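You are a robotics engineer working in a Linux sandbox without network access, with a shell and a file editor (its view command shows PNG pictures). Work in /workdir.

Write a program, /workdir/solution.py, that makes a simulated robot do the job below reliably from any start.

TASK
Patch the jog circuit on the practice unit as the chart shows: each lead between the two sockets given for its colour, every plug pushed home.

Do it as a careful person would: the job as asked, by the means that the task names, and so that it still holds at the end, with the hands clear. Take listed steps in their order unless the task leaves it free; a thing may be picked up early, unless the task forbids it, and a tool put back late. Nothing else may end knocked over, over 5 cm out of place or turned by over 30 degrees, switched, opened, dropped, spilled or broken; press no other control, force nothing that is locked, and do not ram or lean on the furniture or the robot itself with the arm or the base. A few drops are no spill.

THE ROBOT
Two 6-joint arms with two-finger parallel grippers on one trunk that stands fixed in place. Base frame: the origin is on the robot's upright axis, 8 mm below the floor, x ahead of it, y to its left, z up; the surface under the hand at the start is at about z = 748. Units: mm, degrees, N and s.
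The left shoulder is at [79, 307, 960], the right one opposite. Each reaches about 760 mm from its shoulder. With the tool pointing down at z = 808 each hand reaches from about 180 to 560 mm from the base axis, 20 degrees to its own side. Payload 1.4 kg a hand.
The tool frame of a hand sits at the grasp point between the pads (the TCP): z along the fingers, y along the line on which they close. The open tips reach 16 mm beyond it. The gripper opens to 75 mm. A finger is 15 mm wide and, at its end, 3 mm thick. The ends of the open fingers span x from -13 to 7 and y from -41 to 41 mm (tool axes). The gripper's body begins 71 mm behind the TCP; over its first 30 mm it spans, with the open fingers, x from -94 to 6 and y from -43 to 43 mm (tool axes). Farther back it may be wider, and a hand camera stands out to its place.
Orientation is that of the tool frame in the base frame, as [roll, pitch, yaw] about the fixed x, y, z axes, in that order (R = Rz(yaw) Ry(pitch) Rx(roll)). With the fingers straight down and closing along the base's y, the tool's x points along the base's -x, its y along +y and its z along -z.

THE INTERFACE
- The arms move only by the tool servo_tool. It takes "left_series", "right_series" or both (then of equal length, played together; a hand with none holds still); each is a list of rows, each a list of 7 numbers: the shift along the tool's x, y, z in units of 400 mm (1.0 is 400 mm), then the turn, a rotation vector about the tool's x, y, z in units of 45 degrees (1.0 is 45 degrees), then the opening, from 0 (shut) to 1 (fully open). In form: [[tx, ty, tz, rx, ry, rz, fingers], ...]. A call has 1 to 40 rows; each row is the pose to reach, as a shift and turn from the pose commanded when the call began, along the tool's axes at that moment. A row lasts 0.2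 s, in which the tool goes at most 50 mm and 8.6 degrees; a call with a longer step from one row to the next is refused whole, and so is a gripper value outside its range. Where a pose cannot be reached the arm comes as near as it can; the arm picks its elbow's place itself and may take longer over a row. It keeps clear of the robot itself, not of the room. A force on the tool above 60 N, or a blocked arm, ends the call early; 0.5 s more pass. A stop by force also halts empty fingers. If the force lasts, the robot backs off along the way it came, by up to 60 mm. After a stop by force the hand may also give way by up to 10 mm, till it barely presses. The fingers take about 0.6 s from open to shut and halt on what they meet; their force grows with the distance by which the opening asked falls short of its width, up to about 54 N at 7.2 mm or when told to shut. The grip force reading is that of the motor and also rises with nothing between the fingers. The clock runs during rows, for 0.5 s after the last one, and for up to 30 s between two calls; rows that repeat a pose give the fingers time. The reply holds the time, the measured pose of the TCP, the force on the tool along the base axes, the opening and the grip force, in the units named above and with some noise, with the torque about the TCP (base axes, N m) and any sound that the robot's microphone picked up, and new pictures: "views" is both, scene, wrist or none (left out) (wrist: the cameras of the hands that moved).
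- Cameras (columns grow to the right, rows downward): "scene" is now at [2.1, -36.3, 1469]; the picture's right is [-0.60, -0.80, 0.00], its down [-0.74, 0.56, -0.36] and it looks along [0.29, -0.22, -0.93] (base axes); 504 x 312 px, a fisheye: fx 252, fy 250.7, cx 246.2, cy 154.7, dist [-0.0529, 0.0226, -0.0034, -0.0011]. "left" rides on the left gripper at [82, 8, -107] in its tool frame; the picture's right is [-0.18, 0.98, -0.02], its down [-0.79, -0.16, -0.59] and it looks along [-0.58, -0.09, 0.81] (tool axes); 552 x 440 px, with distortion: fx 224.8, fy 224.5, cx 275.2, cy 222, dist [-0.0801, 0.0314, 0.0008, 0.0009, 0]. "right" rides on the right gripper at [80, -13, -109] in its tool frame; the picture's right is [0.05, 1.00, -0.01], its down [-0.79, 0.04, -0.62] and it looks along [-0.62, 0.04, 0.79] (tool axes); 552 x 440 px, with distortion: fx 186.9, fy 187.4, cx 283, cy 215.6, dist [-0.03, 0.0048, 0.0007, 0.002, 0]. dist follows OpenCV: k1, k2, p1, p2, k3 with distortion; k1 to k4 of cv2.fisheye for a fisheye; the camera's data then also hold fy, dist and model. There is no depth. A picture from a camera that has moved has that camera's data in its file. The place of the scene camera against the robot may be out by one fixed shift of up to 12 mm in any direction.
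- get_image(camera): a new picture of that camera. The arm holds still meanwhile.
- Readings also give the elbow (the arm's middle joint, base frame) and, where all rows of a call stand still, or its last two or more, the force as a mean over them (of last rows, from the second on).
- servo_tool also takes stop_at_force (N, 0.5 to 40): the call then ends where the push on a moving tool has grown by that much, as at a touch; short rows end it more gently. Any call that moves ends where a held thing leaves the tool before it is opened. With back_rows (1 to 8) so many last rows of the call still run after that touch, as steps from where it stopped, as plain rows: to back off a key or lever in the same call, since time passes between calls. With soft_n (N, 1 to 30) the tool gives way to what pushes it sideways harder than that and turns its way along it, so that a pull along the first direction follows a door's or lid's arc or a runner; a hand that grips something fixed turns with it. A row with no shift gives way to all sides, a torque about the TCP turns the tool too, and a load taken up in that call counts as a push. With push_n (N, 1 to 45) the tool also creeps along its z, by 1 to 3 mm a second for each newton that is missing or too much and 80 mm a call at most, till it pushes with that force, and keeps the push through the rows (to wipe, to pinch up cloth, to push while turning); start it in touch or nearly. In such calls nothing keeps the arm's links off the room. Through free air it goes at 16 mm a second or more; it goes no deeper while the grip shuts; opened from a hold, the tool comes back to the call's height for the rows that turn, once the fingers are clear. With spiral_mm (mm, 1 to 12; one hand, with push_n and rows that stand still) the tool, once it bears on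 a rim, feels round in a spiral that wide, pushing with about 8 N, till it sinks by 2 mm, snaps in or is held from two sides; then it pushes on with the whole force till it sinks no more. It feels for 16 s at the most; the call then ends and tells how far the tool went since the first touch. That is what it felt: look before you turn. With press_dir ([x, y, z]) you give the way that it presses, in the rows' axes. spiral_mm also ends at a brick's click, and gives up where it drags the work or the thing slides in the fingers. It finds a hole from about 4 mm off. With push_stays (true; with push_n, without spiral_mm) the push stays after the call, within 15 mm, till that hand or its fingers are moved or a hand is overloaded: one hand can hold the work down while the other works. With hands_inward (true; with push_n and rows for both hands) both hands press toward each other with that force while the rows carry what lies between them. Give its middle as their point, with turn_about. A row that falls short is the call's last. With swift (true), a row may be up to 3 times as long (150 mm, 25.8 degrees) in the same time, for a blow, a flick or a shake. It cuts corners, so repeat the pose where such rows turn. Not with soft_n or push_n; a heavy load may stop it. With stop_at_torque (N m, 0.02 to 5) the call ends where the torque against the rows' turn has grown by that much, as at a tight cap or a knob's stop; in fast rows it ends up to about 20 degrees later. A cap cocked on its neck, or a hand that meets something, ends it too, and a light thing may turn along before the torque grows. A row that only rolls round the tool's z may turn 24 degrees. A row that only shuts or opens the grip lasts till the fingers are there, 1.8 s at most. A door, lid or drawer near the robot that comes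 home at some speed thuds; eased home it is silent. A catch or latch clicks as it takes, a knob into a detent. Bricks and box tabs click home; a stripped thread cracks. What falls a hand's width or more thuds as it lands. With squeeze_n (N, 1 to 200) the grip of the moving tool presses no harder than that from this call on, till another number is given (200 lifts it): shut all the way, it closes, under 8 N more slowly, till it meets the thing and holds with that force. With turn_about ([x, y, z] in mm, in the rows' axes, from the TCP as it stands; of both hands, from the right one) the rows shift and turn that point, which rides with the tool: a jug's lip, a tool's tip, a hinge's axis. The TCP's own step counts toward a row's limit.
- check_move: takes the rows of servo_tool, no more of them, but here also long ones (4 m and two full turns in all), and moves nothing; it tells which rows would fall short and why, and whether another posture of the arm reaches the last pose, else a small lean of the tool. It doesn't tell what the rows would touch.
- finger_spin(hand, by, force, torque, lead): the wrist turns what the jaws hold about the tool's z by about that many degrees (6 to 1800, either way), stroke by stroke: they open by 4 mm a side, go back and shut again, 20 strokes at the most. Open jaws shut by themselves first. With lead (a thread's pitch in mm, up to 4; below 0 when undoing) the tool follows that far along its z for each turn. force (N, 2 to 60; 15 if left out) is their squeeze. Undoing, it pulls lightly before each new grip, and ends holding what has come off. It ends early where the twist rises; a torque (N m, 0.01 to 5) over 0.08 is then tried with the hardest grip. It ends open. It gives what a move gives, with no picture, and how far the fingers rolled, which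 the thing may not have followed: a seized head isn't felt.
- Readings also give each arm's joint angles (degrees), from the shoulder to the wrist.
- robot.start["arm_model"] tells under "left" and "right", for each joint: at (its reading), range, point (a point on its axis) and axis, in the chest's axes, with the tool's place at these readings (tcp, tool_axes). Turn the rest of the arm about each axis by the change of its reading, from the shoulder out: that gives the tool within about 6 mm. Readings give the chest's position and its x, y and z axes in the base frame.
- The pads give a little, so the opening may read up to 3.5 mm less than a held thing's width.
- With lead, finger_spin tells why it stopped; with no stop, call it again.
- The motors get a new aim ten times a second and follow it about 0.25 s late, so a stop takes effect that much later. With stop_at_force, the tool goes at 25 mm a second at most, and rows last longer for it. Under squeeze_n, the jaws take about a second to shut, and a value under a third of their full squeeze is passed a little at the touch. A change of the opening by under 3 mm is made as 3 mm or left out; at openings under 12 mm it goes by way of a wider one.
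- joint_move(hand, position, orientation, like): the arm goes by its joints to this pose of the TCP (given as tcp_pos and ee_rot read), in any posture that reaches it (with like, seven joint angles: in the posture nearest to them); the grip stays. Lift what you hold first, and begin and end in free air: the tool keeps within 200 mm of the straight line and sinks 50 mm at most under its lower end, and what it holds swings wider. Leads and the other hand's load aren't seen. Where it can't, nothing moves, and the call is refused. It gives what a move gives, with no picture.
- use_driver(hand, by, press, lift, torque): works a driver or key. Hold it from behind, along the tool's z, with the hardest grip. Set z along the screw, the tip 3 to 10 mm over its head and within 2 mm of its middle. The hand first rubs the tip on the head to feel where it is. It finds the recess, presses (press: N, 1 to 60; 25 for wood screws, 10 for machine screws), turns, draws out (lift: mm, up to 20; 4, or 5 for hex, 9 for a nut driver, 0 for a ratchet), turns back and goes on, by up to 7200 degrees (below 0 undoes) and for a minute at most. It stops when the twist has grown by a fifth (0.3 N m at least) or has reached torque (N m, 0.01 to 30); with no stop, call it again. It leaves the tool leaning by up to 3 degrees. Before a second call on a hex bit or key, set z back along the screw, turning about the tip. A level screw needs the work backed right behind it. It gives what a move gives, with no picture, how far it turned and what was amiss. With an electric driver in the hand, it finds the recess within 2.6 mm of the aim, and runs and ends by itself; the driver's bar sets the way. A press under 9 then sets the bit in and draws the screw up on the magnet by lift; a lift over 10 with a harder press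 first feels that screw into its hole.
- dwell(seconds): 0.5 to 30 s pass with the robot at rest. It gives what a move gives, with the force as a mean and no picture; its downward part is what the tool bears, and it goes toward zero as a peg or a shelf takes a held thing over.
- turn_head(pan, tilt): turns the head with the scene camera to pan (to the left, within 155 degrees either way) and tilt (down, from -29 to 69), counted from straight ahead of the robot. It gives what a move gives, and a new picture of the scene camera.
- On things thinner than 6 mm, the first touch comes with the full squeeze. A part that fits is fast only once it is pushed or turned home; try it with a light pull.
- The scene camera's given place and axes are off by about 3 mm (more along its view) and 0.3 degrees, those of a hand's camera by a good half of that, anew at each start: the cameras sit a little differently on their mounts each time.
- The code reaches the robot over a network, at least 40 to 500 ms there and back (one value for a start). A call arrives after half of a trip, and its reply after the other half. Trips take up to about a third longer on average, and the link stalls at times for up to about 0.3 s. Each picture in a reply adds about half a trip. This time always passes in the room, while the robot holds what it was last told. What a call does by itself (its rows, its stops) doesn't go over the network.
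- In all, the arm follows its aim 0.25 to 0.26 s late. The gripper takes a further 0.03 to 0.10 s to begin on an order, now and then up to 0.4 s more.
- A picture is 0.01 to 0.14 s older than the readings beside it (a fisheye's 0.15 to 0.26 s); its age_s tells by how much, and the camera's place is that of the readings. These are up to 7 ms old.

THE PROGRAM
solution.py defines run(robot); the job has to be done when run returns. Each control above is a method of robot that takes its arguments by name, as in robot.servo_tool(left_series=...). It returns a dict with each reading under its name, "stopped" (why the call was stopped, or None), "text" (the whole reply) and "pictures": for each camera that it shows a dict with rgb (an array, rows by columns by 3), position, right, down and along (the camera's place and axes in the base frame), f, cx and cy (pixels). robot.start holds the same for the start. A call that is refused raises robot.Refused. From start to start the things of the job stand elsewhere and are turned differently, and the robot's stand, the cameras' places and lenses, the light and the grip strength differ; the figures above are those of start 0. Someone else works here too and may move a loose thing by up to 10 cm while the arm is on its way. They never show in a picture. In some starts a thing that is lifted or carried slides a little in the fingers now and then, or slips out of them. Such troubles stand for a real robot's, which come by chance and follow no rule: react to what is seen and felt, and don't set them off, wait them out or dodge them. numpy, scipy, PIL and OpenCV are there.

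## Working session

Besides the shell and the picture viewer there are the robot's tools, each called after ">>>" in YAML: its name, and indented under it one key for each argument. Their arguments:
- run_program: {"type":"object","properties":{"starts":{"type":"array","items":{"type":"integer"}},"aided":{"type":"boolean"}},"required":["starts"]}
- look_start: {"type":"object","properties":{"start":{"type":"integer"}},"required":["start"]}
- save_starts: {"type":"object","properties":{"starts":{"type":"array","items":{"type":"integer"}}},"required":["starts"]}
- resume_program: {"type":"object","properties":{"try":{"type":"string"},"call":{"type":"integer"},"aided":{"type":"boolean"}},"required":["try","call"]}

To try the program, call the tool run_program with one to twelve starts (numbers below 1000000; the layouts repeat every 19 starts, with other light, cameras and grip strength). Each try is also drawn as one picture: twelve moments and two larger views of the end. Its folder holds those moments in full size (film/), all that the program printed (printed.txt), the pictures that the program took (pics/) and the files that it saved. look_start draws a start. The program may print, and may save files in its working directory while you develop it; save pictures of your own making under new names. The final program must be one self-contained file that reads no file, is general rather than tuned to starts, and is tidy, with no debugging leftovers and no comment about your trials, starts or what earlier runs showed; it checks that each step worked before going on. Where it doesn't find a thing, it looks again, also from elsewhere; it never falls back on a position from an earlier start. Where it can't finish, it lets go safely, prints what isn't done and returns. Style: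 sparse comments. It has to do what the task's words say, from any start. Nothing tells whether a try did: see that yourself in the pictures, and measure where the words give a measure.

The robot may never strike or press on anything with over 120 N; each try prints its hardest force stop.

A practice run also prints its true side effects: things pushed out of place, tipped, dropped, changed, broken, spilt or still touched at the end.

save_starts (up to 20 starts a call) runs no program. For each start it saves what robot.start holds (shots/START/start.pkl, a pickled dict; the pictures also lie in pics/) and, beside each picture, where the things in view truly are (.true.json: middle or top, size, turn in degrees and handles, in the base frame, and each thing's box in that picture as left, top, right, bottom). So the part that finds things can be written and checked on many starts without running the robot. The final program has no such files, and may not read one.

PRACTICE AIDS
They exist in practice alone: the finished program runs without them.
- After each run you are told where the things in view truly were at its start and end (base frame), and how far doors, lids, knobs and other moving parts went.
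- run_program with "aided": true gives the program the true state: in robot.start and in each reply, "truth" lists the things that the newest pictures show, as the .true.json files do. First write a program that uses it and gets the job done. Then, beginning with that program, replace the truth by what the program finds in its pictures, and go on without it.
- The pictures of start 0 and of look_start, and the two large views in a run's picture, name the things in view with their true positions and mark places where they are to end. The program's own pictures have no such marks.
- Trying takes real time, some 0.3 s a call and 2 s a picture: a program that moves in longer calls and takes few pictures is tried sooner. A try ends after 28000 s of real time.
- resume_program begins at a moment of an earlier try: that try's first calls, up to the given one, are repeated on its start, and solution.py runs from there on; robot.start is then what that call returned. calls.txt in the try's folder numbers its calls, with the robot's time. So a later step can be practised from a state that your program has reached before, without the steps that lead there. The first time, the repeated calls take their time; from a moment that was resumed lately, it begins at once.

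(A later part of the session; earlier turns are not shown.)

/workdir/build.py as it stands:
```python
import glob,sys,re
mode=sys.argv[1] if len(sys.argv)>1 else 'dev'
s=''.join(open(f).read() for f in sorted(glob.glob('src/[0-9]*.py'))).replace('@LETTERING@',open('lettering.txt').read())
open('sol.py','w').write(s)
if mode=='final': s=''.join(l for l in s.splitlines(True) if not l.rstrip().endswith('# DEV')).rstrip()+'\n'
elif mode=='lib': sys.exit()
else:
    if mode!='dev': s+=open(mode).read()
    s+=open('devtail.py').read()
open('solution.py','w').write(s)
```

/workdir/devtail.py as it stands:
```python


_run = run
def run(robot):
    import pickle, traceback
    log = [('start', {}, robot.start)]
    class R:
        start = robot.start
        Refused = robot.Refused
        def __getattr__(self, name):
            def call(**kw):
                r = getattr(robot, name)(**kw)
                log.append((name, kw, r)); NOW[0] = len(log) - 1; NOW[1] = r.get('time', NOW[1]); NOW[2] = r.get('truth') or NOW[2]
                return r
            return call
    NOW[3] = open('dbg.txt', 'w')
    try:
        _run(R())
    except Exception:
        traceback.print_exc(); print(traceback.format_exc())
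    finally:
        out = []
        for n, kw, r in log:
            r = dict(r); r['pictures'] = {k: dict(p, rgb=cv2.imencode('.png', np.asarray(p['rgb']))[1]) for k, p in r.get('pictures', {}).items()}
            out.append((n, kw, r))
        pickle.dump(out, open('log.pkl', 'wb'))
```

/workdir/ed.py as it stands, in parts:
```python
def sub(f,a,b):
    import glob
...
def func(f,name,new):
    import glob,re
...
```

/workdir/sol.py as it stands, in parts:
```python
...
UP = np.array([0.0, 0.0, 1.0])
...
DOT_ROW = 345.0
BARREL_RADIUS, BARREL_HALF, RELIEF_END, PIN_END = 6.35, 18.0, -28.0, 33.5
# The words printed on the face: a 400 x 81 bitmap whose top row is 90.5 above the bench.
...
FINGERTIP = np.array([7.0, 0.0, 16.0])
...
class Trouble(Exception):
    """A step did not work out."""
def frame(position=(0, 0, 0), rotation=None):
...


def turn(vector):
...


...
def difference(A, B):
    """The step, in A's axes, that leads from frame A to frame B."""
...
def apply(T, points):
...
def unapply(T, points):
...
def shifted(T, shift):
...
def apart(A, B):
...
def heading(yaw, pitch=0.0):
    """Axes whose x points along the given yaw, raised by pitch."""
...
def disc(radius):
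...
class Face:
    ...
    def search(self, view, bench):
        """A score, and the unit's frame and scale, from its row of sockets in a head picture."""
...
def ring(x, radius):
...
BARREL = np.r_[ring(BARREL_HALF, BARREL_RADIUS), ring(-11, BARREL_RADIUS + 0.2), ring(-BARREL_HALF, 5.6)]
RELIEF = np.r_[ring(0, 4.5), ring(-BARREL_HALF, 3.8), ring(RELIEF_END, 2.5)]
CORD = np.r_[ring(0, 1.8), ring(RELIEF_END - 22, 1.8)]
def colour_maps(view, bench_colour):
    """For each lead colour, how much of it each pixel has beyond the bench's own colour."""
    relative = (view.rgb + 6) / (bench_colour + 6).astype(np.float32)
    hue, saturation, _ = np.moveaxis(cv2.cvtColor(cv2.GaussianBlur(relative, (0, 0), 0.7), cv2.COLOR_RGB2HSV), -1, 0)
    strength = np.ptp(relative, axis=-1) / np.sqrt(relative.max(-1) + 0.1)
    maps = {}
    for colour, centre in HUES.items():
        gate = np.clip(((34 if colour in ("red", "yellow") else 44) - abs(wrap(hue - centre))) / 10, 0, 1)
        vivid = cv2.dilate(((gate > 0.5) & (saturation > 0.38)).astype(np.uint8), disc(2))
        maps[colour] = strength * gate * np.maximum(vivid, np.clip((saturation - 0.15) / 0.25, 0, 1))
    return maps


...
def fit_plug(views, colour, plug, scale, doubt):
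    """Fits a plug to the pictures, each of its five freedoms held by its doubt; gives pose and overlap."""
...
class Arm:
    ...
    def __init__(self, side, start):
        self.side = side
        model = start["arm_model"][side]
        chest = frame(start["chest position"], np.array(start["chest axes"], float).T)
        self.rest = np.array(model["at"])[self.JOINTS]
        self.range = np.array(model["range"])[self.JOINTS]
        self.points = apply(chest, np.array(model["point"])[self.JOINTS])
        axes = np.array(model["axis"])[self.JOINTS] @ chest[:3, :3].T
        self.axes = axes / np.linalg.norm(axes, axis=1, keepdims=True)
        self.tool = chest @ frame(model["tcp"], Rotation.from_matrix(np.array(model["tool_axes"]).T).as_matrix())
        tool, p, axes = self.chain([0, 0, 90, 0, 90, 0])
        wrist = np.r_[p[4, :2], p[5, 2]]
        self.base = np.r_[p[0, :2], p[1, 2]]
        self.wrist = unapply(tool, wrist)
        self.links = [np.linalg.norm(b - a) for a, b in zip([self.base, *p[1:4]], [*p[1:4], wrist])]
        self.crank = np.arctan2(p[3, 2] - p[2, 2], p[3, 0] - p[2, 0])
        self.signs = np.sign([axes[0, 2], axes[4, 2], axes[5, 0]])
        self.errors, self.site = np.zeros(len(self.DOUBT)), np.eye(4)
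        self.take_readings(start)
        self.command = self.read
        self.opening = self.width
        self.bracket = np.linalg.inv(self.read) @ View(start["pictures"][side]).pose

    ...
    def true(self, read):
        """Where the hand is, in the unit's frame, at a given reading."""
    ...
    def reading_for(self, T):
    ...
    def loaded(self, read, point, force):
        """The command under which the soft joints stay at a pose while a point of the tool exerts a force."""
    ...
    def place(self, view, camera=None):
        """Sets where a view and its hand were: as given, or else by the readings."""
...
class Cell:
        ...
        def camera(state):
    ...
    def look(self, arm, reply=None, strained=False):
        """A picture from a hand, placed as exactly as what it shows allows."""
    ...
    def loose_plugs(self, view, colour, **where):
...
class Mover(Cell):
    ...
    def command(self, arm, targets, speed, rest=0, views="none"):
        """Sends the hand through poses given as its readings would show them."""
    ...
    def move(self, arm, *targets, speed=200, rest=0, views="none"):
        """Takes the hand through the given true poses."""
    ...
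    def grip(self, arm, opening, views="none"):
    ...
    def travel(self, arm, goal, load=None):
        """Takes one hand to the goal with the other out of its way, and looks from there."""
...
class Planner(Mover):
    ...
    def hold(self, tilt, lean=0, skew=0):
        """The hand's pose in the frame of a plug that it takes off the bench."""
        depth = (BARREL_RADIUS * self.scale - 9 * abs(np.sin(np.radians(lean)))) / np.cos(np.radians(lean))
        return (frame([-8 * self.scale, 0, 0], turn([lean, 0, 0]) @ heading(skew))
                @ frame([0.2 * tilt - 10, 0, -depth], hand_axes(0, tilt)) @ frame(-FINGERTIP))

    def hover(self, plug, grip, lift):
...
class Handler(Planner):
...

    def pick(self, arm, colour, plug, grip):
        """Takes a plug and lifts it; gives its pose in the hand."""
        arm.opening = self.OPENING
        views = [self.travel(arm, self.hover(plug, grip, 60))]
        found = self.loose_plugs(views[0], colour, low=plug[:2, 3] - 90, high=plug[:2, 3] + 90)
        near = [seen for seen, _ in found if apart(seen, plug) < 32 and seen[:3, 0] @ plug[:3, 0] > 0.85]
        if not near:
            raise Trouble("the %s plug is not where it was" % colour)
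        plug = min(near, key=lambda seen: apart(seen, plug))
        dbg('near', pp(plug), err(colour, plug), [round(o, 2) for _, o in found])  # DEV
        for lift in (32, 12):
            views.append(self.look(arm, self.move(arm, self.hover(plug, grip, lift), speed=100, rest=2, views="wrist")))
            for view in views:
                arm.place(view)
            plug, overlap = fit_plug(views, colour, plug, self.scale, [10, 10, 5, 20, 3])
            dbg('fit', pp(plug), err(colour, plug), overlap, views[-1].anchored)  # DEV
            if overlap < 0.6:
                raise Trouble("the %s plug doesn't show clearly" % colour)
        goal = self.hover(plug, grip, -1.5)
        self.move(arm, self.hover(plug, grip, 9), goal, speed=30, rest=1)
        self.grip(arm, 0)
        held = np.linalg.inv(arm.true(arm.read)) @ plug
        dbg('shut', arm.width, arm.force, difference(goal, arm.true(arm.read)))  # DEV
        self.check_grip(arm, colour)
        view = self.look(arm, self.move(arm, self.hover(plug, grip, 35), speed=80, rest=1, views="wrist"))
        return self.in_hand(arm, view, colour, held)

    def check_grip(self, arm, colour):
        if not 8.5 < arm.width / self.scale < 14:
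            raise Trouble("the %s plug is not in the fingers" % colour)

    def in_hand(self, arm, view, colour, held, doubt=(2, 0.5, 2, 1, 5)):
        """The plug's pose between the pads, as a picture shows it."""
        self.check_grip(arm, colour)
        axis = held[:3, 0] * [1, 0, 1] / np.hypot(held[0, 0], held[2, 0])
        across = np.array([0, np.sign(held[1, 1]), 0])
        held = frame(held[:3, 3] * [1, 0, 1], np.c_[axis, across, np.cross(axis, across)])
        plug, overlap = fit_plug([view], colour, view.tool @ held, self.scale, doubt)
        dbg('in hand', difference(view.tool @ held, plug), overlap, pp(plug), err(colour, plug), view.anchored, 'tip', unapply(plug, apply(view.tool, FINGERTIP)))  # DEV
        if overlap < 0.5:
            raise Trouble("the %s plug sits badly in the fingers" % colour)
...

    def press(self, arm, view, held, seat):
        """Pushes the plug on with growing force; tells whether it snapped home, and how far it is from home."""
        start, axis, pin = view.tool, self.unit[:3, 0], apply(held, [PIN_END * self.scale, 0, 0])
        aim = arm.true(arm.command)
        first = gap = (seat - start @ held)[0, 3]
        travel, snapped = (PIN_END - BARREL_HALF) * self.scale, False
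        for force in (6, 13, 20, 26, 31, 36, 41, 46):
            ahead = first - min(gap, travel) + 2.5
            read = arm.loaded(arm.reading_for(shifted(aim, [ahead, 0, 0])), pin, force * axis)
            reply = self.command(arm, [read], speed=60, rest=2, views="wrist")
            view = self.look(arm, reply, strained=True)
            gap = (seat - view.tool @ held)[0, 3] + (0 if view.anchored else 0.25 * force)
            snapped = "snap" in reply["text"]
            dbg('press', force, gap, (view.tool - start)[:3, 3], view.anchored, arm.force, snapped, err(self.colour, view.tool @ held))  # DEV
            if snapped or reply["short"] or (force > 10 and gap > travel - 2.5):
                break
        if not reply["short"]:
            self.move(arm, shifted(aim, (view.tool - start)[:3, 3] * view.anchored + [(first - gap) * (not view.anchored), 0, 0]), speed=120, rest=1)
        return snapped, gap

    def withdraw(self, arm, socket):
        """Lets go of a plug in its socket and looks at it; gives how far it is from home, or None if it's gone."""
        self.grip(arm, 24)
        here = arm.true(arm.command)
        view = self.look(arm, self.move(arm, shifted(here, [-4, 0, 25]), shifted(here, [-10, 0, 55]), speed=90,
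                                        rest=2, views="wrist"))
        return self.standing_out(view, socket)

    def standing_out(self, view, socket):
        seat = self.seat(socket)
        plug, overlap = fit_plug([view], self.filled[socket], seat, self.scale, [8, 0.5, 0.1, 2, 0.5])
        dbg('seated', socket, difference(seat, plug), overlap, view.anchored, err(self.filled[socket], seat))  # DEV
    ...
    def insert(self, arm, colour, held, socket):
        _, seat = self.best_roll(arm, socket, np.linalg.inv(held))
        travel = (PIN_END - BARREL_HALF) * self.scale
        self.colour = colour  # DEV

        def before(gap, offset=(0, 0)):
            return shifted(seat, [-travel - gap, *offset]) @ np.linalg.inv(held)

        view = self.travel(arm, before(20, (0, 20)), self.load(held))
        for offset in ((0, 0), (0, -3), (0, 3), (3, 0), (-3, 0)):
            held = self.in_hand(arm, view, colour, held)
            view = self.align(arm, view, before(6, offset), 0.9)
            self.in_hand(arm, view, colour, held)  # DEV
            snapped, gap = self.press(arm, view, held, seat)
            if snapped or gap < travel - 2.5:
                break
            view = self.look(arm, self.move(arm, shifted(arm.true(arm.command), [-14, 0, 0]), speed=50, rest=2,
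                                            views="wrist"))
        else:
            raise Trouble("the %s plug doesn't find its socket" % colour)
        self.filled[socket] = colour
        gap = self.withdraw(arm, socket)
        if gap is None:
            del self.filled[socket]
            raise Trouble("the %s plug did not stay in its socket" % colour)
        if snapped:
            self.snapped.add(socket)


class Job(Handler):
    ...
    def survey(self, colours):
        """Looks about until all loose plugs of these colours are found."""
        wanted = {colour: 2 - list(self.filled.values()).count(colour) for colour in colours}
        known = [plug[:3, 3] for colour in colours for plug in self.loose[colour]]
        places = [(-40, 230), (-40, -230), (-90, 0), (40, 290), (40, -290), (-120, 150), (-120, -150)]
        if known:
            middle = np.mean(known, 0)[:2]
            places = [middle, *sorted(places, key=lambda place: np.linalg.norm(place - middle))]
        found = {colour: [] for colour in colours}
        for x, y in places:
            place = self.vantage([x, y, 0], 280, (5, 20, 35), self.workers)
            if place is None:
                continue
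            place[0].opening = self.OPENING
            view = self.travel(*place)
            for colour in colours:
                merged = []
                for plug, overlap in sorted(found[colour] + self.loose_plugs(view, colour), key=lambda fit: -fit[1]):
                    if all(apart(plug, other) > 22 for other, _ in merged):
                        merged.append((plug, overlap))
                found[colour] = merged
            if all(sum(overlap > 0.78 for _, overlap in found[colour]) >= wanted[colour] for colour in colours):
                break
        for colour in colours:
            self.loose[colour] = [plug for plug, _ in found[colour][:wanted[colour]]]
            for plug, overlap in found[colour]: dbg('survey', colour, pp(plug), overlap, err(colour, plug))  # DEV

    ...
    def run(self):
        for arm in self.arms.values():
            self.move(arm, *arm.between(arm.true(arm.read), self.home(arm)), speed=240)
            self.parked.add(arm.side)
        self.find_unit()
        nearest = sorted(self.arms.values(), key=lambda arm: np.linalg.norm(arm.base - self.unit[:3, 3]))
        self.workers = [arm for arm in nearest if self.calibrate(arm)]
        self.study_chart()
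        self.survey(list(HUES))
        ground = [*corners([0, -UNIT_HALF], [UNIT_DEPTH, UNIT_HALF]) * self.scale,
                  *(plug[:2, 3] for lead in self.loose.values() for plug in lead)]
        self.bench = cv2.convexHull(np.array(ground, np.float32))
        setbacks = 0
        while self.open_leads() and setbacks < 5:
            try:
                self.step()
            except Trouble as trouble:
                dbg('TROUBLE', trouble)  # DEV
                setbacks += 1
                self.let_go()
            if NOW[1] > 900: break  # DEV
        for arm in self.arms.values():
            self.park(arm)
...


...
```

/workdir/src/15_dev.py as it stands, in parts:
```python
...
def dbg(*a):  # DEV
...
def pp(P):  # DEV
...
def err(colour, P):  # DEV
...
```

View /workdir/v/m.png

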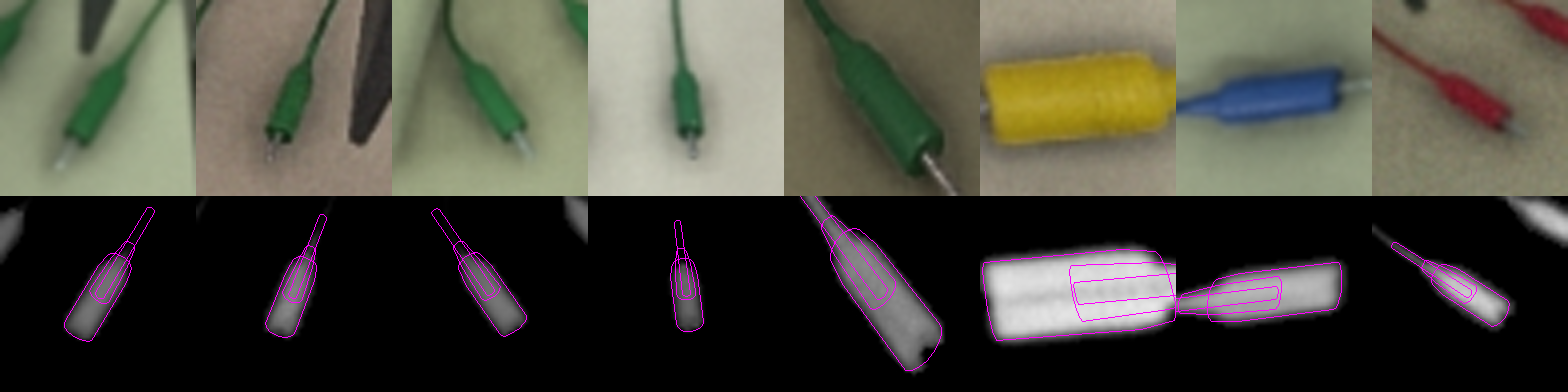

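```bash
cd /workdir && python3 - <<'E'
from ed import *
sub('25','''        vivid = cv2.dilate(((gate > 0.5) & (saturation > 0.38)).astype(np.uint8), disc(2))
        maps[colour] = strength * gate * np.maximum(vivid, np.clip((saturation - 0.15) / 0.25, 0, 1))
''','''        gain = {"green": 1.6, "blue": 1.1}.get(colour, 1.0)
        vivid = cv2.dilate(((gate > 0.5) & (saturation * gain ** 0.5 > 0.38)).astype(np.uint8), disc(2))
        maps[colour] = gain * strength * gate * np.maximum(vivid, np.clip((saturation - 0.15) / 0.25, 0, 1))
''')
sub('25','ring(-BARREL_HALF, 3.8), ring(RELIEF_END, 2.5)','ring(-BARREL_HALF, 4.0), ring(RELIEF_END, 2.3)')
sub('10','-28.0, 33.5','-31.0, 32.0')
sub('10','''BARREL_RADIUS, BARREL_HALF,''','''STROKE = 13.3
BARREL_RADIUS, BARREL_HALF,''')
sub('30','self.opening = self.width','self.opening = 30')
sub('50','''frame([-8 * self.scale, 0, 0], turn([lean, 0, 0]) @ heading(skew))
                @ frame([0.2 * tilt - 10, 0, -depth]''','''frame([-6 * self.scale, 0, 0], turn([lean, 0, 0]) @ heading(skew))
                @ frame([np.interp(tilt, [0, 23, 31], [-10, -7.5, -4]), 0, -depth]''')
func('55','pick','''
    def pick(self, arm, colour, plug, grip):
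        """Takes a plug and lifts it; gives its pose in the hand."""
        arm.opening = self.OPENING
        view = self.travel(arm, self.hover(plug, grip, 60))
        arm.place(view)
        found = self.loose_plugs(view, colour, low=plug[:2, 3] - 90, high=plug[:2, 3] + 90)
        near = [seen for seen, _ in found if apart(seen, plug) < 32 and seen[:3, 0] @ plug[:3, 0] > 0.85]
        if not near:
            raise Trouble("the %s plug is not where it was" % colour)
        plug = near[0]
        dbg('near', pp(plug), err(colour, plug), np.array([100 * o for _, o in found]).round())  # DEV
        for _ in range(3):
            view = self.look(arm, self.move(arm, self.hover(plug, grip, 20), speed=100, rest=2, views="wrist"))
            plug = self.refit(arm, view, colour, plug)
            view, depth = self.touch_down(arm, plug, grip)
            meant = view.tool @ np.linalg.inv(self.hold(*grip))
            plug = self.refit(arm, view, colour, shifted(plug, UP * (meant - plug)[2, 3] * (depth < 9)))
            dbg('down', depth, arm.force, unapply(meant, plug[:3, 3]))  # DEV
            if (abs(unapply(meant, plug[:3, 3])) < [3, 5, 4]).all():
                break
        held = np.linalg.inv(view.tool) @ plug
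        self.grip(arm, 0)
        dbg('shut', arm.width, arm.force)  # DEV
        self.check_grip(arm, colour)
        view = self.look(arm, self.move(arm, self.hover(plug, grip, 35), speed=80, rest=1, views="wrist"))
        return self.in_hand(arm, view, colour, held)

    def refit(self, arm, view, colour, plug):
        arm.place(view)
        plug, overlap = fit_plug([view], colour, plug, self.scale, [10, 10, 0.01, 20, 0.03])
        dbg('fit', pp(plug), err(colour, plug), overlap, view.anchored)  # DEV
        if overlap < 0.6:
            raise Trouble("the %s plug doesn't show clearly" % colour)
        return plug

    def touch_down(self, arm, plug, grip):
        """Lowers the fingers around a plug until they bear on the bench; gives the view and the extra depth."""
        self.move(arm, self.hover(plug, grip, 16), self.hover(plug, grip, 7), speed=40, rest=2)
        free = arm.force[2]
        for depth in (1.5, 3.5, 5.5, 7.5, 9.5):
            self.move(arm, self.hover(plug, grip, -depth), speed=30, rest=2)
            if arm.force[2] - free > 3:
                break
        view = self.look(arm, strained=True)
        arm.place(view)
        return view, depth
''')
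func('55','in_hand','''
    def in_hand(self, arm, view, colour, held):
        """The plug's pose between the pads; a picture shows all of it but its distance from the camera."""
        self.check_grip(arm, colour)
        axis = held[:3, 0] * [1, 0, 1] / np.hypot(held[0, 0], held[2, 0])
        across = np.array([0, np.sign(held[1, 1]), 0])
        guess = view.tool @ frame(held[:3, 3] * [1, 0, 1], np.c_[axis, across, np.cross(axis, across)])
        plug, overlap = fit_plug([view], colour, guess, self.scale, [0.3, 0.3, 1, 1.5, 4])
        ray = (guess - view.pose)[:3, 3] / apart(guess, view.pose)
        plug = shifted(plug, ray * (ray @ (guess - plug)[:3, 3]))
        dbg('in hand', difference(guess, plug), overlap, pp(plug), err(colour, plug), 'tip', unapply(plug, apply(view.tool, FINGERTIP)))  # DEV
        if overlap < 0.5:
            raise Trouble("the %s plug sits badly in the fingers" % colour)
        return np.linalg.inv(view.tool) @ plug
''')
func('55','press','''
    def press(self, arm, view, held, seat):
        """Pushes a plug on with growing force; tells whether it snapped home and whether it went in at all."""
        start, aim, pin = view.tool, arm.true(arm.command), apply(held, [PIN_END * self.scale, 0, 0])
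        first, stroke = (seat - start @ held)[0, 3], STROKE * self.scale
        gone, trim, depths = np.zeros(3), np.zeros(3), []

        def pushing(force):
            ahead = np.clip(gone[0], first - stroke + 1, first) + 3
            return arm.loaded(arm.reading_for(shifted(aim, trim + [ahead, 0, 0])), pin, force * self.unit[:3, 0])

        # The arm stops as blocked when it lags too far for long, so the hardest pushes are brief.
        steady = 10 * 92 / apart(pushing(0), pushing(10))
        for force in (0, 7, 14, 21, 28, 35, 42, 48):
            targets = [pushing(force), pushing(force), pushing(steady)] if force > steady else [pushing(force)]
            reply = self.command(arm, targets, 240 if force > steady else 80 if force else 25, 2, "wrist")
            view = self.look(arm, reply, strained=True)
            snapped = "snap" in reply["text"]
            dbg('press', force, stroke - first + (view.tool - start)[0, 3], (view.tool - start)[:3, 3], difference(start, view.tool)[3:], view.anchored, arm.force, snapped, err(self.colour, view.tool @ held))  # DEV
            if reply["short"] or not view.anchored:
                break
            gone = (view.tool - start)[:3, 3]
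            trim = np.clip(trim - gone * [0, 0.5, 0.7], -6, 6)
            depths.append(stroke - first + gone[0])
            stuck = force > 10 and depths[-1] - depths[1] < 0.6 and depths[-1] < (3 if force < 20 else 7)
            if snapped or stuck or np.hypot(*gone[1:]) > 8 or depths[-1] > stroke + 6:
                break
        if not reply["short"]:
            self.move(arm, shifted(aim, np.clip(gone, -8, [first + 4, 8, 8])), speed=150, rest=1)
        return snapped, snapped or (len(depths) > 2 and not stuck and np.hypot(*gone[1:]) < 8)
''')
sub('55','''        travel = (PIN_END - BARREL_HALF) * self.scale
        self.colour''','''        self.colour''')
sub('55','[-travel - gap,','[-STROKE * self.scale - gap,')
sub('55','before(6, offset), 0.9','before(5, offset), 1.0')
sub('55','''            snapped, gap = self.press(arm, view, held, seat)
            if snapped or gap < travel - 2.5:''','''            snapped, entered = self.press(arm, view, held, seat)
            if entered:''')
sub('60','overlap > 0.78','overlap > 0.76')
sub('60','setbacks < 5','setbacks < 3')
E
python3 build.py; rm views8.pkl; python3 t14.py
```

```text
[(8, 0.77), (8, 0.87), (8, 0.85), (8, 0.76), (8, 0.82), (8, 0.79), (8, 0.77), (8, 0.78), (8, 0.88), (8, 0.73), (8, 0.88), (8, 0.48)]
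0 11 ov [40.7 54.  91.5] dir 1.0 dx [-1.4 -0.7  0.2]
250 122 ov [61.4 77.8 90.8] dir 1.0 dx [-4.5 -2.4  0.3]
330 57 ov [56.7 72.  84.3] dir 1.0 dx [-6.8 -3.1 -1. ]
420 45 ov [24.8 44.1 78.5] dir 0.96 dx [-9.4 -1.7  3.1]
by colour [[0.77, 0.87], [0.65, 0.92], [0.62, 0.78], [0.51, 0.91]]
9 10/5 y (-44,266) d323 s1.19 o0.88; 10/5 b (-61,-193) d496 s1.06 o0.76; 10/5 b (-106,-194) d486 s1.10 o0.76; 6/7 g (-223,-366) d320 s0.57 o0.69; 7/7 g (-140,-406) d351 s0.57 o0.68; 0/8 b (108,413) d711 s0.72 o0.67; 10/5 g (-93,-276) d556 s0.66 o0.66; 2/5 g (41,-351) d639 s0.68 o0.66; 6/5 y (-44,94) d324 s0.66 o0.62
```

>>> run_program:
  starts: [3,0,11]
  aided: true

```text
start 3: the program ran to its end; ended at 607 s after 291 calls; force stops 0; side effects: none; picture: runs/012_start3/film.png
truly, at the start (base frame, mm): red practice lead middle [589.0, 452.0, 735.0]; red practice plug middle [470.0, 396.0, 739.0], turned 106.0 degrees; red practice plug middle [456.0, 444.0, 739.0], turned 106.0 degrees; yellow practice lead middle [397.0, 232.0, 735.0]; yellow practice plug middle [361.0, 360.0, 739.0], turned 5.0 degrees; yellow practice plug middle [411.0, 364.0, 739.0], turned 5.0 degrees; green practice lead middle [650.0, -199.0, 735.0]; green practice plug middle [530.0, -142.0, 739.0], turned -104.0 degrees; green practice plug middle [517.0, -191.0, 739.0], turned -104.0 degrees; blue practice lead middle [384.0, 41.0, 735.0]; blue practice plug middle [345.0, -86.0, 739.0], turned -6.0 degrees; blue practice plug middle [395.0, -91.0, 739.0], turned -6.0 degrees; red coil middle [206.0, -489.0, 758.0], turned -177.0 degrees; practice unit middle [515.0, 123.0, 794.0], turned -90.0 degrees; practice stop button middle [530.0, 44.0, 836.0], slid to -0.0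 (shut 0.0, open 3.0); practice start button middle [530.0, -34.0, 836.0], slid to -0.0 (shut 0.0, open 3.0)
truly, at the end (base frame, mm): red practice lead middle [582.0, 459.0, 735.0]; red practice plug middle [483.0, 372.0, 739.0], turned 147.0 degrees; red practice plug middle [454.0, 445.0, 739.0], turned 120.0 degrees; yellow practice lead middle [475.0, 57.0, 753.0]; yellow practice plug middle [507.0, 49.0, 790.0], turned -98.0 degrees; green practice lead middle [650.0, -199.0, 735.0]; green practice plug middle [517.0, -191.0, 739.0], turned -104.0 degrees; blue practice lead middle [449.0, 295.0, 763.0]; blue practice plug middle [526.0, 206.0, 789.0], turned 79.0 degrees; red coil middle [206.0, -489.0, 758.0], turned -177.0 degrees; folded blue work t-shirt middle [554.0, 650.0, 761.0], turned -91.0 degrees; folded blue work t-shirt middle [561.0, 641.0, 741.0], turned -94.0 degrees
truly, parts that move: practice stop button slides from 0 (shut) to 3 (open) mm: -0 at the start, -0 to -0 on the way, -0 at the end; practice start button slides from 0 (shut) to 3 (open) mm: -0 at the start, -0 to -0 on the way, -0 at the end
[1, 3, 7, 8] [] 3

start 0: the program ran to its end; ended at 472 s after 215 calls; force stops 0; side effects: none; picture: runs/012_start0/film.png
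truly, at the start (base frame, mm): red practice lead middle [665.0, 104.0, 750.0]; red practice plug middle [533.0, 101.0, 754.0], turned 80.0 degrees; red practice plug middle [541.0, 150.0, 754.0], turned 80.0 degrees; yellow practice lead middle [369.0, -19.0, 750.0]; yellow practice plug middle [364.0, 114.0, 754.0], turned -9.0 degrees; yellow practice plug middle [413.0, 106.0, 754.0], turned -9.0 degrees; green practice lead middle [639.0, -490.0, 750.0]; green practice plug middle [537.0, -404.0, 754.0], turned -119.0 degrees; green practice plug middle [513.0, -447.0, 754.0], turned -119.0 degrees; blue practice lead middle [370.0, -211.0, 750.0]; blue practice plug middle [362.0, -344.0, 754.0], turned 8.0 degrees; blue practice plug middle [412.0, -337.0, 754.0], turned 8.0 degrees; practice stop button middle [533.0, -222.0, 852.0], slid to -0.0 (shut 0.0, open 3.0); practice start button middle [531.0, -301.0, 852.0], slid to -0.0 (shut 0.0, open 3.0); practice unit middle [520.0, -143.0, 810.0], turned -92.0 degrees; folded blue work t-shirt middle [560.0, 385.0, 776.0], turned -91.0 degrees
truly, at the end (base frame, mm): red practice lead middle [351.0, -78.0, 783.0]; red practice plug middle [446.0, -200.0, 802.0], turned -92.0 degrees; yellow practice lead middle [341.0, -210.0, 774.0]; yellow practice plug middle [444.0, -239.0, 802.0], turned -92.0 degrees; yellow practice plug middle [443.0, -279.0, 802.0], turned -92.0 degrees; green practice lead middle [639.0, -490.0, 750.0]; green practice plug middle [537.0, -404.0, 754.0], turned -119.0 degrees; green practice plug middle [513.0, -447.0, 754.0], turned -119.0 degrees; blue practice lead middle [340.0, -53.0, 763.0]; blue practice plug middle [450.0, -81.0, 802.0], turned 88.0 degrees; red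 coil middle [152.0, -747.0, 774.0], turned 126.0 degrees; practice start button middle [531.0, -301.0, 852.0], slid to -0.0 (shut 0.0, open 3.0); folded blue work t-shirt middle [560.0, 385.0, 776.0], turned -91.0 degrees; practice stop button middle [533.0, -222.0, 852.0], slid to -0.0 (shut 0.0, open 3.0); folded blue work t-shirt middle [567.0, 376.0, 757.0], turned -94.0 degrees
truly, parts that move: practice stop button slides from 0 (shut) to 3 (open) mm: -0 at the start, -0 to -0 on the way, -0 at the end; practice start button slides from 0 (shut) to 3 (open) mm: -0 at the start, -0 to -0 on the way, -0 at the end
[0, 1, 3, 6, 7, 8] [0, 1, 3, 7, 8] 3

start 11: the program ran to its end; ended at 439 s after 195 calls; force stops 1, the hardest at 60 N; side effects: jog red a is still touched; picture: runs/012_start11/film.png
truly, at the start (base frame, mm): red practice lead middle [599.0, 376.0, 737.0]; red practice plug middle [476.0, 330.0, 741.0], turned 100.0 degrees; red practice plug middle [468.0, 380.0, 741.0], turned 100.0 degrees; yellow practice lead middle [388.0, 191.0, 738.0]; yellow practice plug middle [361.0, 321.0, 741.0], turned 0.0 degrees; yellow practice plug middle [412.0, 319.0, 741.0], turned 1.0 degrees; green practice lead middle [604.0, -254.0, 737.0]; green practice plug middle [484.0, -202.0, 741.0], turned -102.0 degrees; green practice plug middle [473.0, -251.0, 741.0], turned -102.0 degrees; blue practice lead middle [382.0, 63.0, 738.0]; blue practice plug middle [363.0, -69.0, 741.0], turned 5.0 degrees; blue practice plug middle [414.0, -62.0, 741.0], turned 1.0 degrees; practice start button middle [527.0, -85.0, 833.0], slid to -0.0 (shut 0.0, open 3.0); practice stop button middle [534.0, -11.0, 833.0], slid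 to -0.0 (shut 0.0, open 3.0); practice unit middle [527.0, 65.0, 793.0], turned -96.0 degrees
truly, at the end (base frame, mm): red practice lead middle [449.0, 318.0, 747.0]; red practice plug middle [462.0, 222.0, 785.0], turned -86.0 degrees; yellow practice lead middle [389.0, -1.0, 762.0]; yellow practice plug middle [480.0, -38.0, 783.0], turned -82.0 degrees; green practice lead middle [604.0, -254.0, 737.0]; green practice plug middle [484.0, -202.0, 741.0], turned -102.0 degrees; green practice plug middle [473.0, -251.0, 741.0], turned -102.0 degrees; blue practice lead middle [379.0, 90.0, 762.0]; blue practice plug middle [475.0, 111.0, 786.0], turned 95.0 degrees; blue practice plug middle [467.0, 184.0, 786.0], turned 96.0 degrees; practice unit middle [548.0, 61.0, 793.0], turned -85.0 degrees; red coil middle [227.0, -560.0, 761.0], turned -176.0 degrees; folded blue work t-shirt middle [546.0, 583.0, 744.0], turned -91.0 degrees; folded blue work t-shirt middle [538.0, 591.0, 764.0], turned -88.0 degrees; wiring chart middle [787.0, 29.0, 860.0], turned -88.0 degrees
truly, parts that move: practice start button slides from 0 (shut) to 3 (open) mm: -0 at the start, -0 to -0 on the way, -0 at the end; practice stop button slides from 0 (shut) to 3 (open) mm: -0 at the start, -0 to -0 on the way, -0 at the end
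Traceback (most recent call last):
  File "solution.py", line 1330, in run
    self.step()
    ~~~~~~~~~^^
  File "solution.py", line 1299, in step
    return self.advance(colour, self.loose[colour])
           ~~~~~~~~~~~~^^^^^^^^^^^^^^^^^^^^^^^^^^^^
  File "solution.py", line 1275, in advance
    self.insert(arm, colour, held, socket)
    ~~~~~~~~~~~^^^^^^^^^^^^^^^^^^^^^^^^^^^
  File "solution.py", line 1167, in insert
    raise Trouble("the %s plug doesn't find its socket" % colour)
<run_path>.Trouble: the red plug doesn't find its socket

During handling of the above exception, another exception occurred:

Traceback (most recent call last):
  File "solution.py", line 1361, in run
    _run(R())
    ~~~~^^^^^
  File "solution.py", line 1343, in run
    Job(robot).run()
    ~~~~~~~~~~~~~~^^
  File "solution.py", line 1334, in run
    self.let_go()
    ~~~~~~~~~~~^^
  File "solution.py", line 1311, in let_go
    self.move(arm, here, frame([*here[:2, 3], 19], here[:3, :3]), speed=80)
    ~~~~~~~~~^^^^^^^^^^^^^^^^^^^^^^^^^^^^^^^^^^^^^^^^^^^^^^^^^^^^^^^^^^^^^^
  File "solution.py", line 796, in move
    raise Trouble("the %s hand did not get where it should" % arm.side)
<run_path>.Trouble: the left hand did not get where it should
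Traceback (most recent call last):
  File "solution.py", line 1330, in run
    self.step()
    ~~~~~~~~~^^
  File "solution.py", line 1299, in step
    return self.advance(colour, self.loose[colour])
           ~~~~~~~~~~~~^^^^^^^^^^^^^^^^^^^^^^^^^^^^
  File "solution.py", line 1275, in advance
    self.insert(arm, colour, held, socket)
    ~~~~~~~~~~~^^^^^^^^^^^^^^^^^^^^^^^^^^^
  File "solution.py", line 1167, in insert
    raise Trouble("the %s plug doesn't find its socket" % colour)
<run_path>.Trouble: the red plug doesn't find its socket

During handling of the above exception, another exception occurred:

Traceback (most recent call last):
  File "solution.py", line 1361, in run
    _run(R())
    ~~~~^^^^^
  File "solution.py", line 1343, in run
    Job(robot).run()
    ~~~~~~~~~~~~~~^^
  File "solution.py", line 1334, in run
    self.let_go()
    ~~~~~~~~~~~^^
  File "solution.py", line 1311, in let_go
    self.move(arm, here, frame([*here[:2, 3], 19], here[:3, :3]), speed=80)
    ~~~~~~~~~^^^^^^^^^^^^^^^^^^^^^^^^^^^^^^^^^^^^^^^^^^^^^^^^^^^^^^^^^^^^^^
  File "solution.py", line 796, in move
    raise Trouble("the %s hand did not get where it should" % arm.side)
<run_path>.Trouble: the left hand did not get where it should
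```

```bash
cd /workdir && sed -i 's/traceback.print_exc(); print(traceback.format_exc())/dbg(traceback.format_exc()); print("CRASH", traceback.format_exc().splitlines()[-1])/' devtail.py && cat > sm.py <<'E'
import sys,re,glob
def nums(s): return [float(x) for x in re.findall(r'-?\d+\.?\d*',s)]
def I(v): return ','.join('%d'%round(x) for x in v)
for arg in sys.argv[1:]:
  run,_,st=arg.partition('/')
  for d in sorted(glob.glob(f'runs/{int(run):03d}_start{st or "*"}')):
    print('\n==',d[5:],end='')
    for l in open(d+'/dbg.txt'):
        m=re.match(r'\[(\d+) (\d+)s\] (.*)',l)
        if not m: continue
        i,t,s=m.groups(); B=re.findall(r'\[([^\]]*)\]',s)
        if s.startswith('PLAN'):
            w=s.split(); g=re.search(r'\((.*?)\)',s); a=re.search(r'(left|right)',s)
            print('\n%s %s%s %s(%s) @%s%s'%(i,w[1][0],w[2],a and a.group(1)[0].upper(),g and g.group(1).replace(' ',''),I([nums(B[1])[k] for k in (0,1,3)]),' >'+I([nums(B[2])[k] for k in (0,1,3)]) if len(B)>2 else ''),end=' ')
        elif s.startswith('down'): print('d%s:%s'%(s.split()[1],I(nums(B[1])[:2])),end=' ')
        elif s.startswith('press'):
            w=s.split(); f=float(w[1])
            if f==0: print('|e'+(I(nums(B[-1])) if 'err [' in s else ''),end=' ')
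            print('%d:%.1f%s'%(f,float(w[2]),'*' if re.search(r'\] True err',s) else ''),end=' ')
        elif s.startswith('seated'): print('seat%.1f'%nums(B[0])[0],end=' ')
        elif s.startswith(('TROUBLE','ROUTE','NOTE')): print('<%s %s>'%(i,s[:70].replace('TROUBLE ','')),end=' ')
        elif s.startswith('SURPRISE'): print('S!',end=' ')
        elif s.startswith('REPLY') and s!="REPLY ['heard: snap']": print('<%s %s>'%(i,re.sub(r'stopped in row \d+ \(\w+ hand\): |the ','',s[8:])[:28]),end=' ')
print()
E
python3 sm.py 12 | cut -c1-330
```

```text
== 012_start0
24 y7 R(31,0,0) @-102,243,83 d1.5:-3,0 |e-5,-1,0,0,5 0:-0.2 7:0.6 14:4.9 21:9.7* seat1.5 
42 y8 R(31,-8,0) @-45,215,90 d1.5:-4,0 d3.5:-4,0 d3.5:-4,0 |e-5,-1,1,-7,7 0:-1.7 7:-0.9 14:3.8 21:8.9* seat1.9 
69 b3 R(31,0,0) @-90,-199,-80 d1.5:-5,0 d1.5:-3,-1 |e-5,0,1,1,4 0:-1.8 7:2.6 14:4.0 21:9.4* seat1.3 
91 b1 R(31,8,0) @-41,-190,-75 <96 the blue plug doesn't show clearly> 
97 b1 R(31,8,0) @-41,-190,-75 <102 the blue plug doesn't show clearly> 
103 b1 R(31,8,0) @-41,-190,-74 d1.5:-10,1 d1.5:-4,-1 d1.5:-4,0 |e-6,0,1,1,5 0:-2.9 7:-1.1 14:2.3 21:4.3 28:8.4* seat0.4 
130 r0 L(14,0,180) @84,292,172 >-70,240,-105 d5.5:0,1 
144 r0 L(31,0,14) @-79,226,-137 d3.5:0,1 |e-4,1,1,0,4 0:-0.4 7:4.1 14:10.1* seat1.2 
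164 r6 L(37,-16,0) @39,236,-26 d1.5:-5,0 d3.5:-4,-2 d3.5:-4,-2 |e-8,-1,-4,-5,17 0:-7.0 7:-6.7 14:-6.4 S! |e-7,1,1,-1,10 0:-3.0 7:-1.6 14:-1.4 |e-8,1,3,-2,4 0:-3.4 7:-2.7 14:1.2 21:3.3 28:7.6* <212 left hand out of reach, appr> <212 the left hand did not get where it should> 
== 012_start11
21 b3 L(31,0,0) @-92,-142,-79 d1.5:-2,0 |e-2,2,0,1,1 0:-1.6 7:3.1 14:6.2 21:10.3* seat0.4 
40 b1 L(31,8,0) @-46,-119,-74 d1.5:-4,1 d1.5:-3,0 |e-4,1,1,0,2 0:-3.3 7:3.4 14:4.7 21:6.0 28:5.5 35:58.1 S! seat-0.1 
63 y7 L(31,0,0) @-128,232,100 d1.5:-2,0 |e-3,0,-1,-1,6 0:-2.6 7:-2.4 14:-2.6 |e-3,0,1,0,2 0:-3.7 7:-3.7 14:-3.7 S! |e-4,0,0,0,4 0:-2.6 7:-0.3 14:1.6 21:2.2 28:1.1 35:49.9 S! seat-7.4 
101 y8 L(31,0,0) @-70,230,68 d1.5:-3,-1 d1.5:-3,0 |e-3,1,0,0,6 0:-1.1 7:0.3 14:1.6 21:1.5 28:1.0 35:54.0 S! seat-8.4 
126 r0 L(14,0,180) @-13,274,-172 >-70,260,-75 d5.5:0,-1 <137 left hand out of reach, appr> <137 the left hand did not get where it should> 
142 r0 L(31,0,27) @-72,262,-119 d3.5:-1,0 |e-9,1,0,-1,6 0:-4.0 7:-2.6 14:-2.2 S! |e-9,0,0,-1,3 0:-8.5 7:0.5 S! |e-9,0,0,-1,5 0:-2.2 7:-1.1 14:-1.0 |e-8,0,-2,-4,4 0:-1.4 7:3.0 S! S! S! |e-8,0,-2,-1,2 0:-0.8 7:0.4 14:10.6 <194 the red plug doesn't find its socket> <195 force on tool passed its lim> 
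== 012_start3
23 y7 L(31,0,0) @-91,229,95 d1.5:-2,0 |e-3,0,0,0,3 0:-0.6 7:2.2 14:5.0 21:6.7 28:7.5 35:60.5 S! seat1.8 
44 y8 L(31,0,0) @-67,203,90 d3.5:0,0 S! |e-3,1,-3,-1,2 0:-0.5 7:1.5 14:3.5 21:4.6 28:4.4 35:57.3 S! seat-2.6 
67 b3 L(31,0,0) @-148,-207,-98 d5.5:2,-1 |e-3,1,1,-1,1 0:-0.4 7:3.5 14:6.0 21:6.1 28:5.4 35:59.5 <87 left hand out of reach, appr> S! seat-1.9 
89 b1 L(31,0,0) @-120,-126,-91 d1.5:0,9 d1.5:-2,8 d1.5:-2,8 |e-3,0,0,0,1 0:0.7 7:2.4 14:2.5 S! |e-1,0,1,0,-2 0:-2.0 7:-1.9 14:-1.6 S! |e-3,0,0,1,0 0:0.5 7:1.0 14:1.1 |e-2,1,0,0,-2 0:-2.3 7:0.5 14:0.9 S! |e-4,0,0,1,-2 0:-2.5 7:-2.4 14:-3.1 S! <141 the blue plug doesn't find its socket> 
145 b1 L(31,0,0) @-73,115,23 d1.5:7,-9 d1.5:5,-7 d1.5:5,-8 |e0,-1,-1,0,0 0:2.5 7:3.7 14:4.5 21:6.2 28:6.2 35:6.3 42:6.6 S! S! |e2,-2,-1,-6,-14 0:3.0 7:3.2 14:3.2 21:3.2 S! |e3,-2,-1,-1,-10 0:3.8 7:8.3 14:8.5 21:8.6 28:8.7 35:8.6 42:8.8 48:10.0 S! S! |e6,-2,-2,-3,-12 0:5.1 7:6.7 14:7.1 S! |e7,-1,-2,0,-9 0:4.5 7:6.5 14:5.9 S! <212
216 b1 L(31,0,0) @-76,117,38 d1.5:11,-10 d1.5:6,-7 d1.5:6,-7 |e6,-1,-6,1,-2 0:4.5 7:7.5 14:10.8 21:13.6 28:13.7 35:13.5 42:13.3 48:13.2 S! seat-3.8 
248 r0 L(14,0,180) @-91,244,-156 >-70,240,-60 d3.5:-15,5 d1.5:-10,5 d1.5:-10,5 
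270 r0 L(31,0,27) @-81,231,-106 d1.5:-18,4 d3.5:-1,14 d1.5:-13,7 <285 the red plug is not in the fingers> 
```

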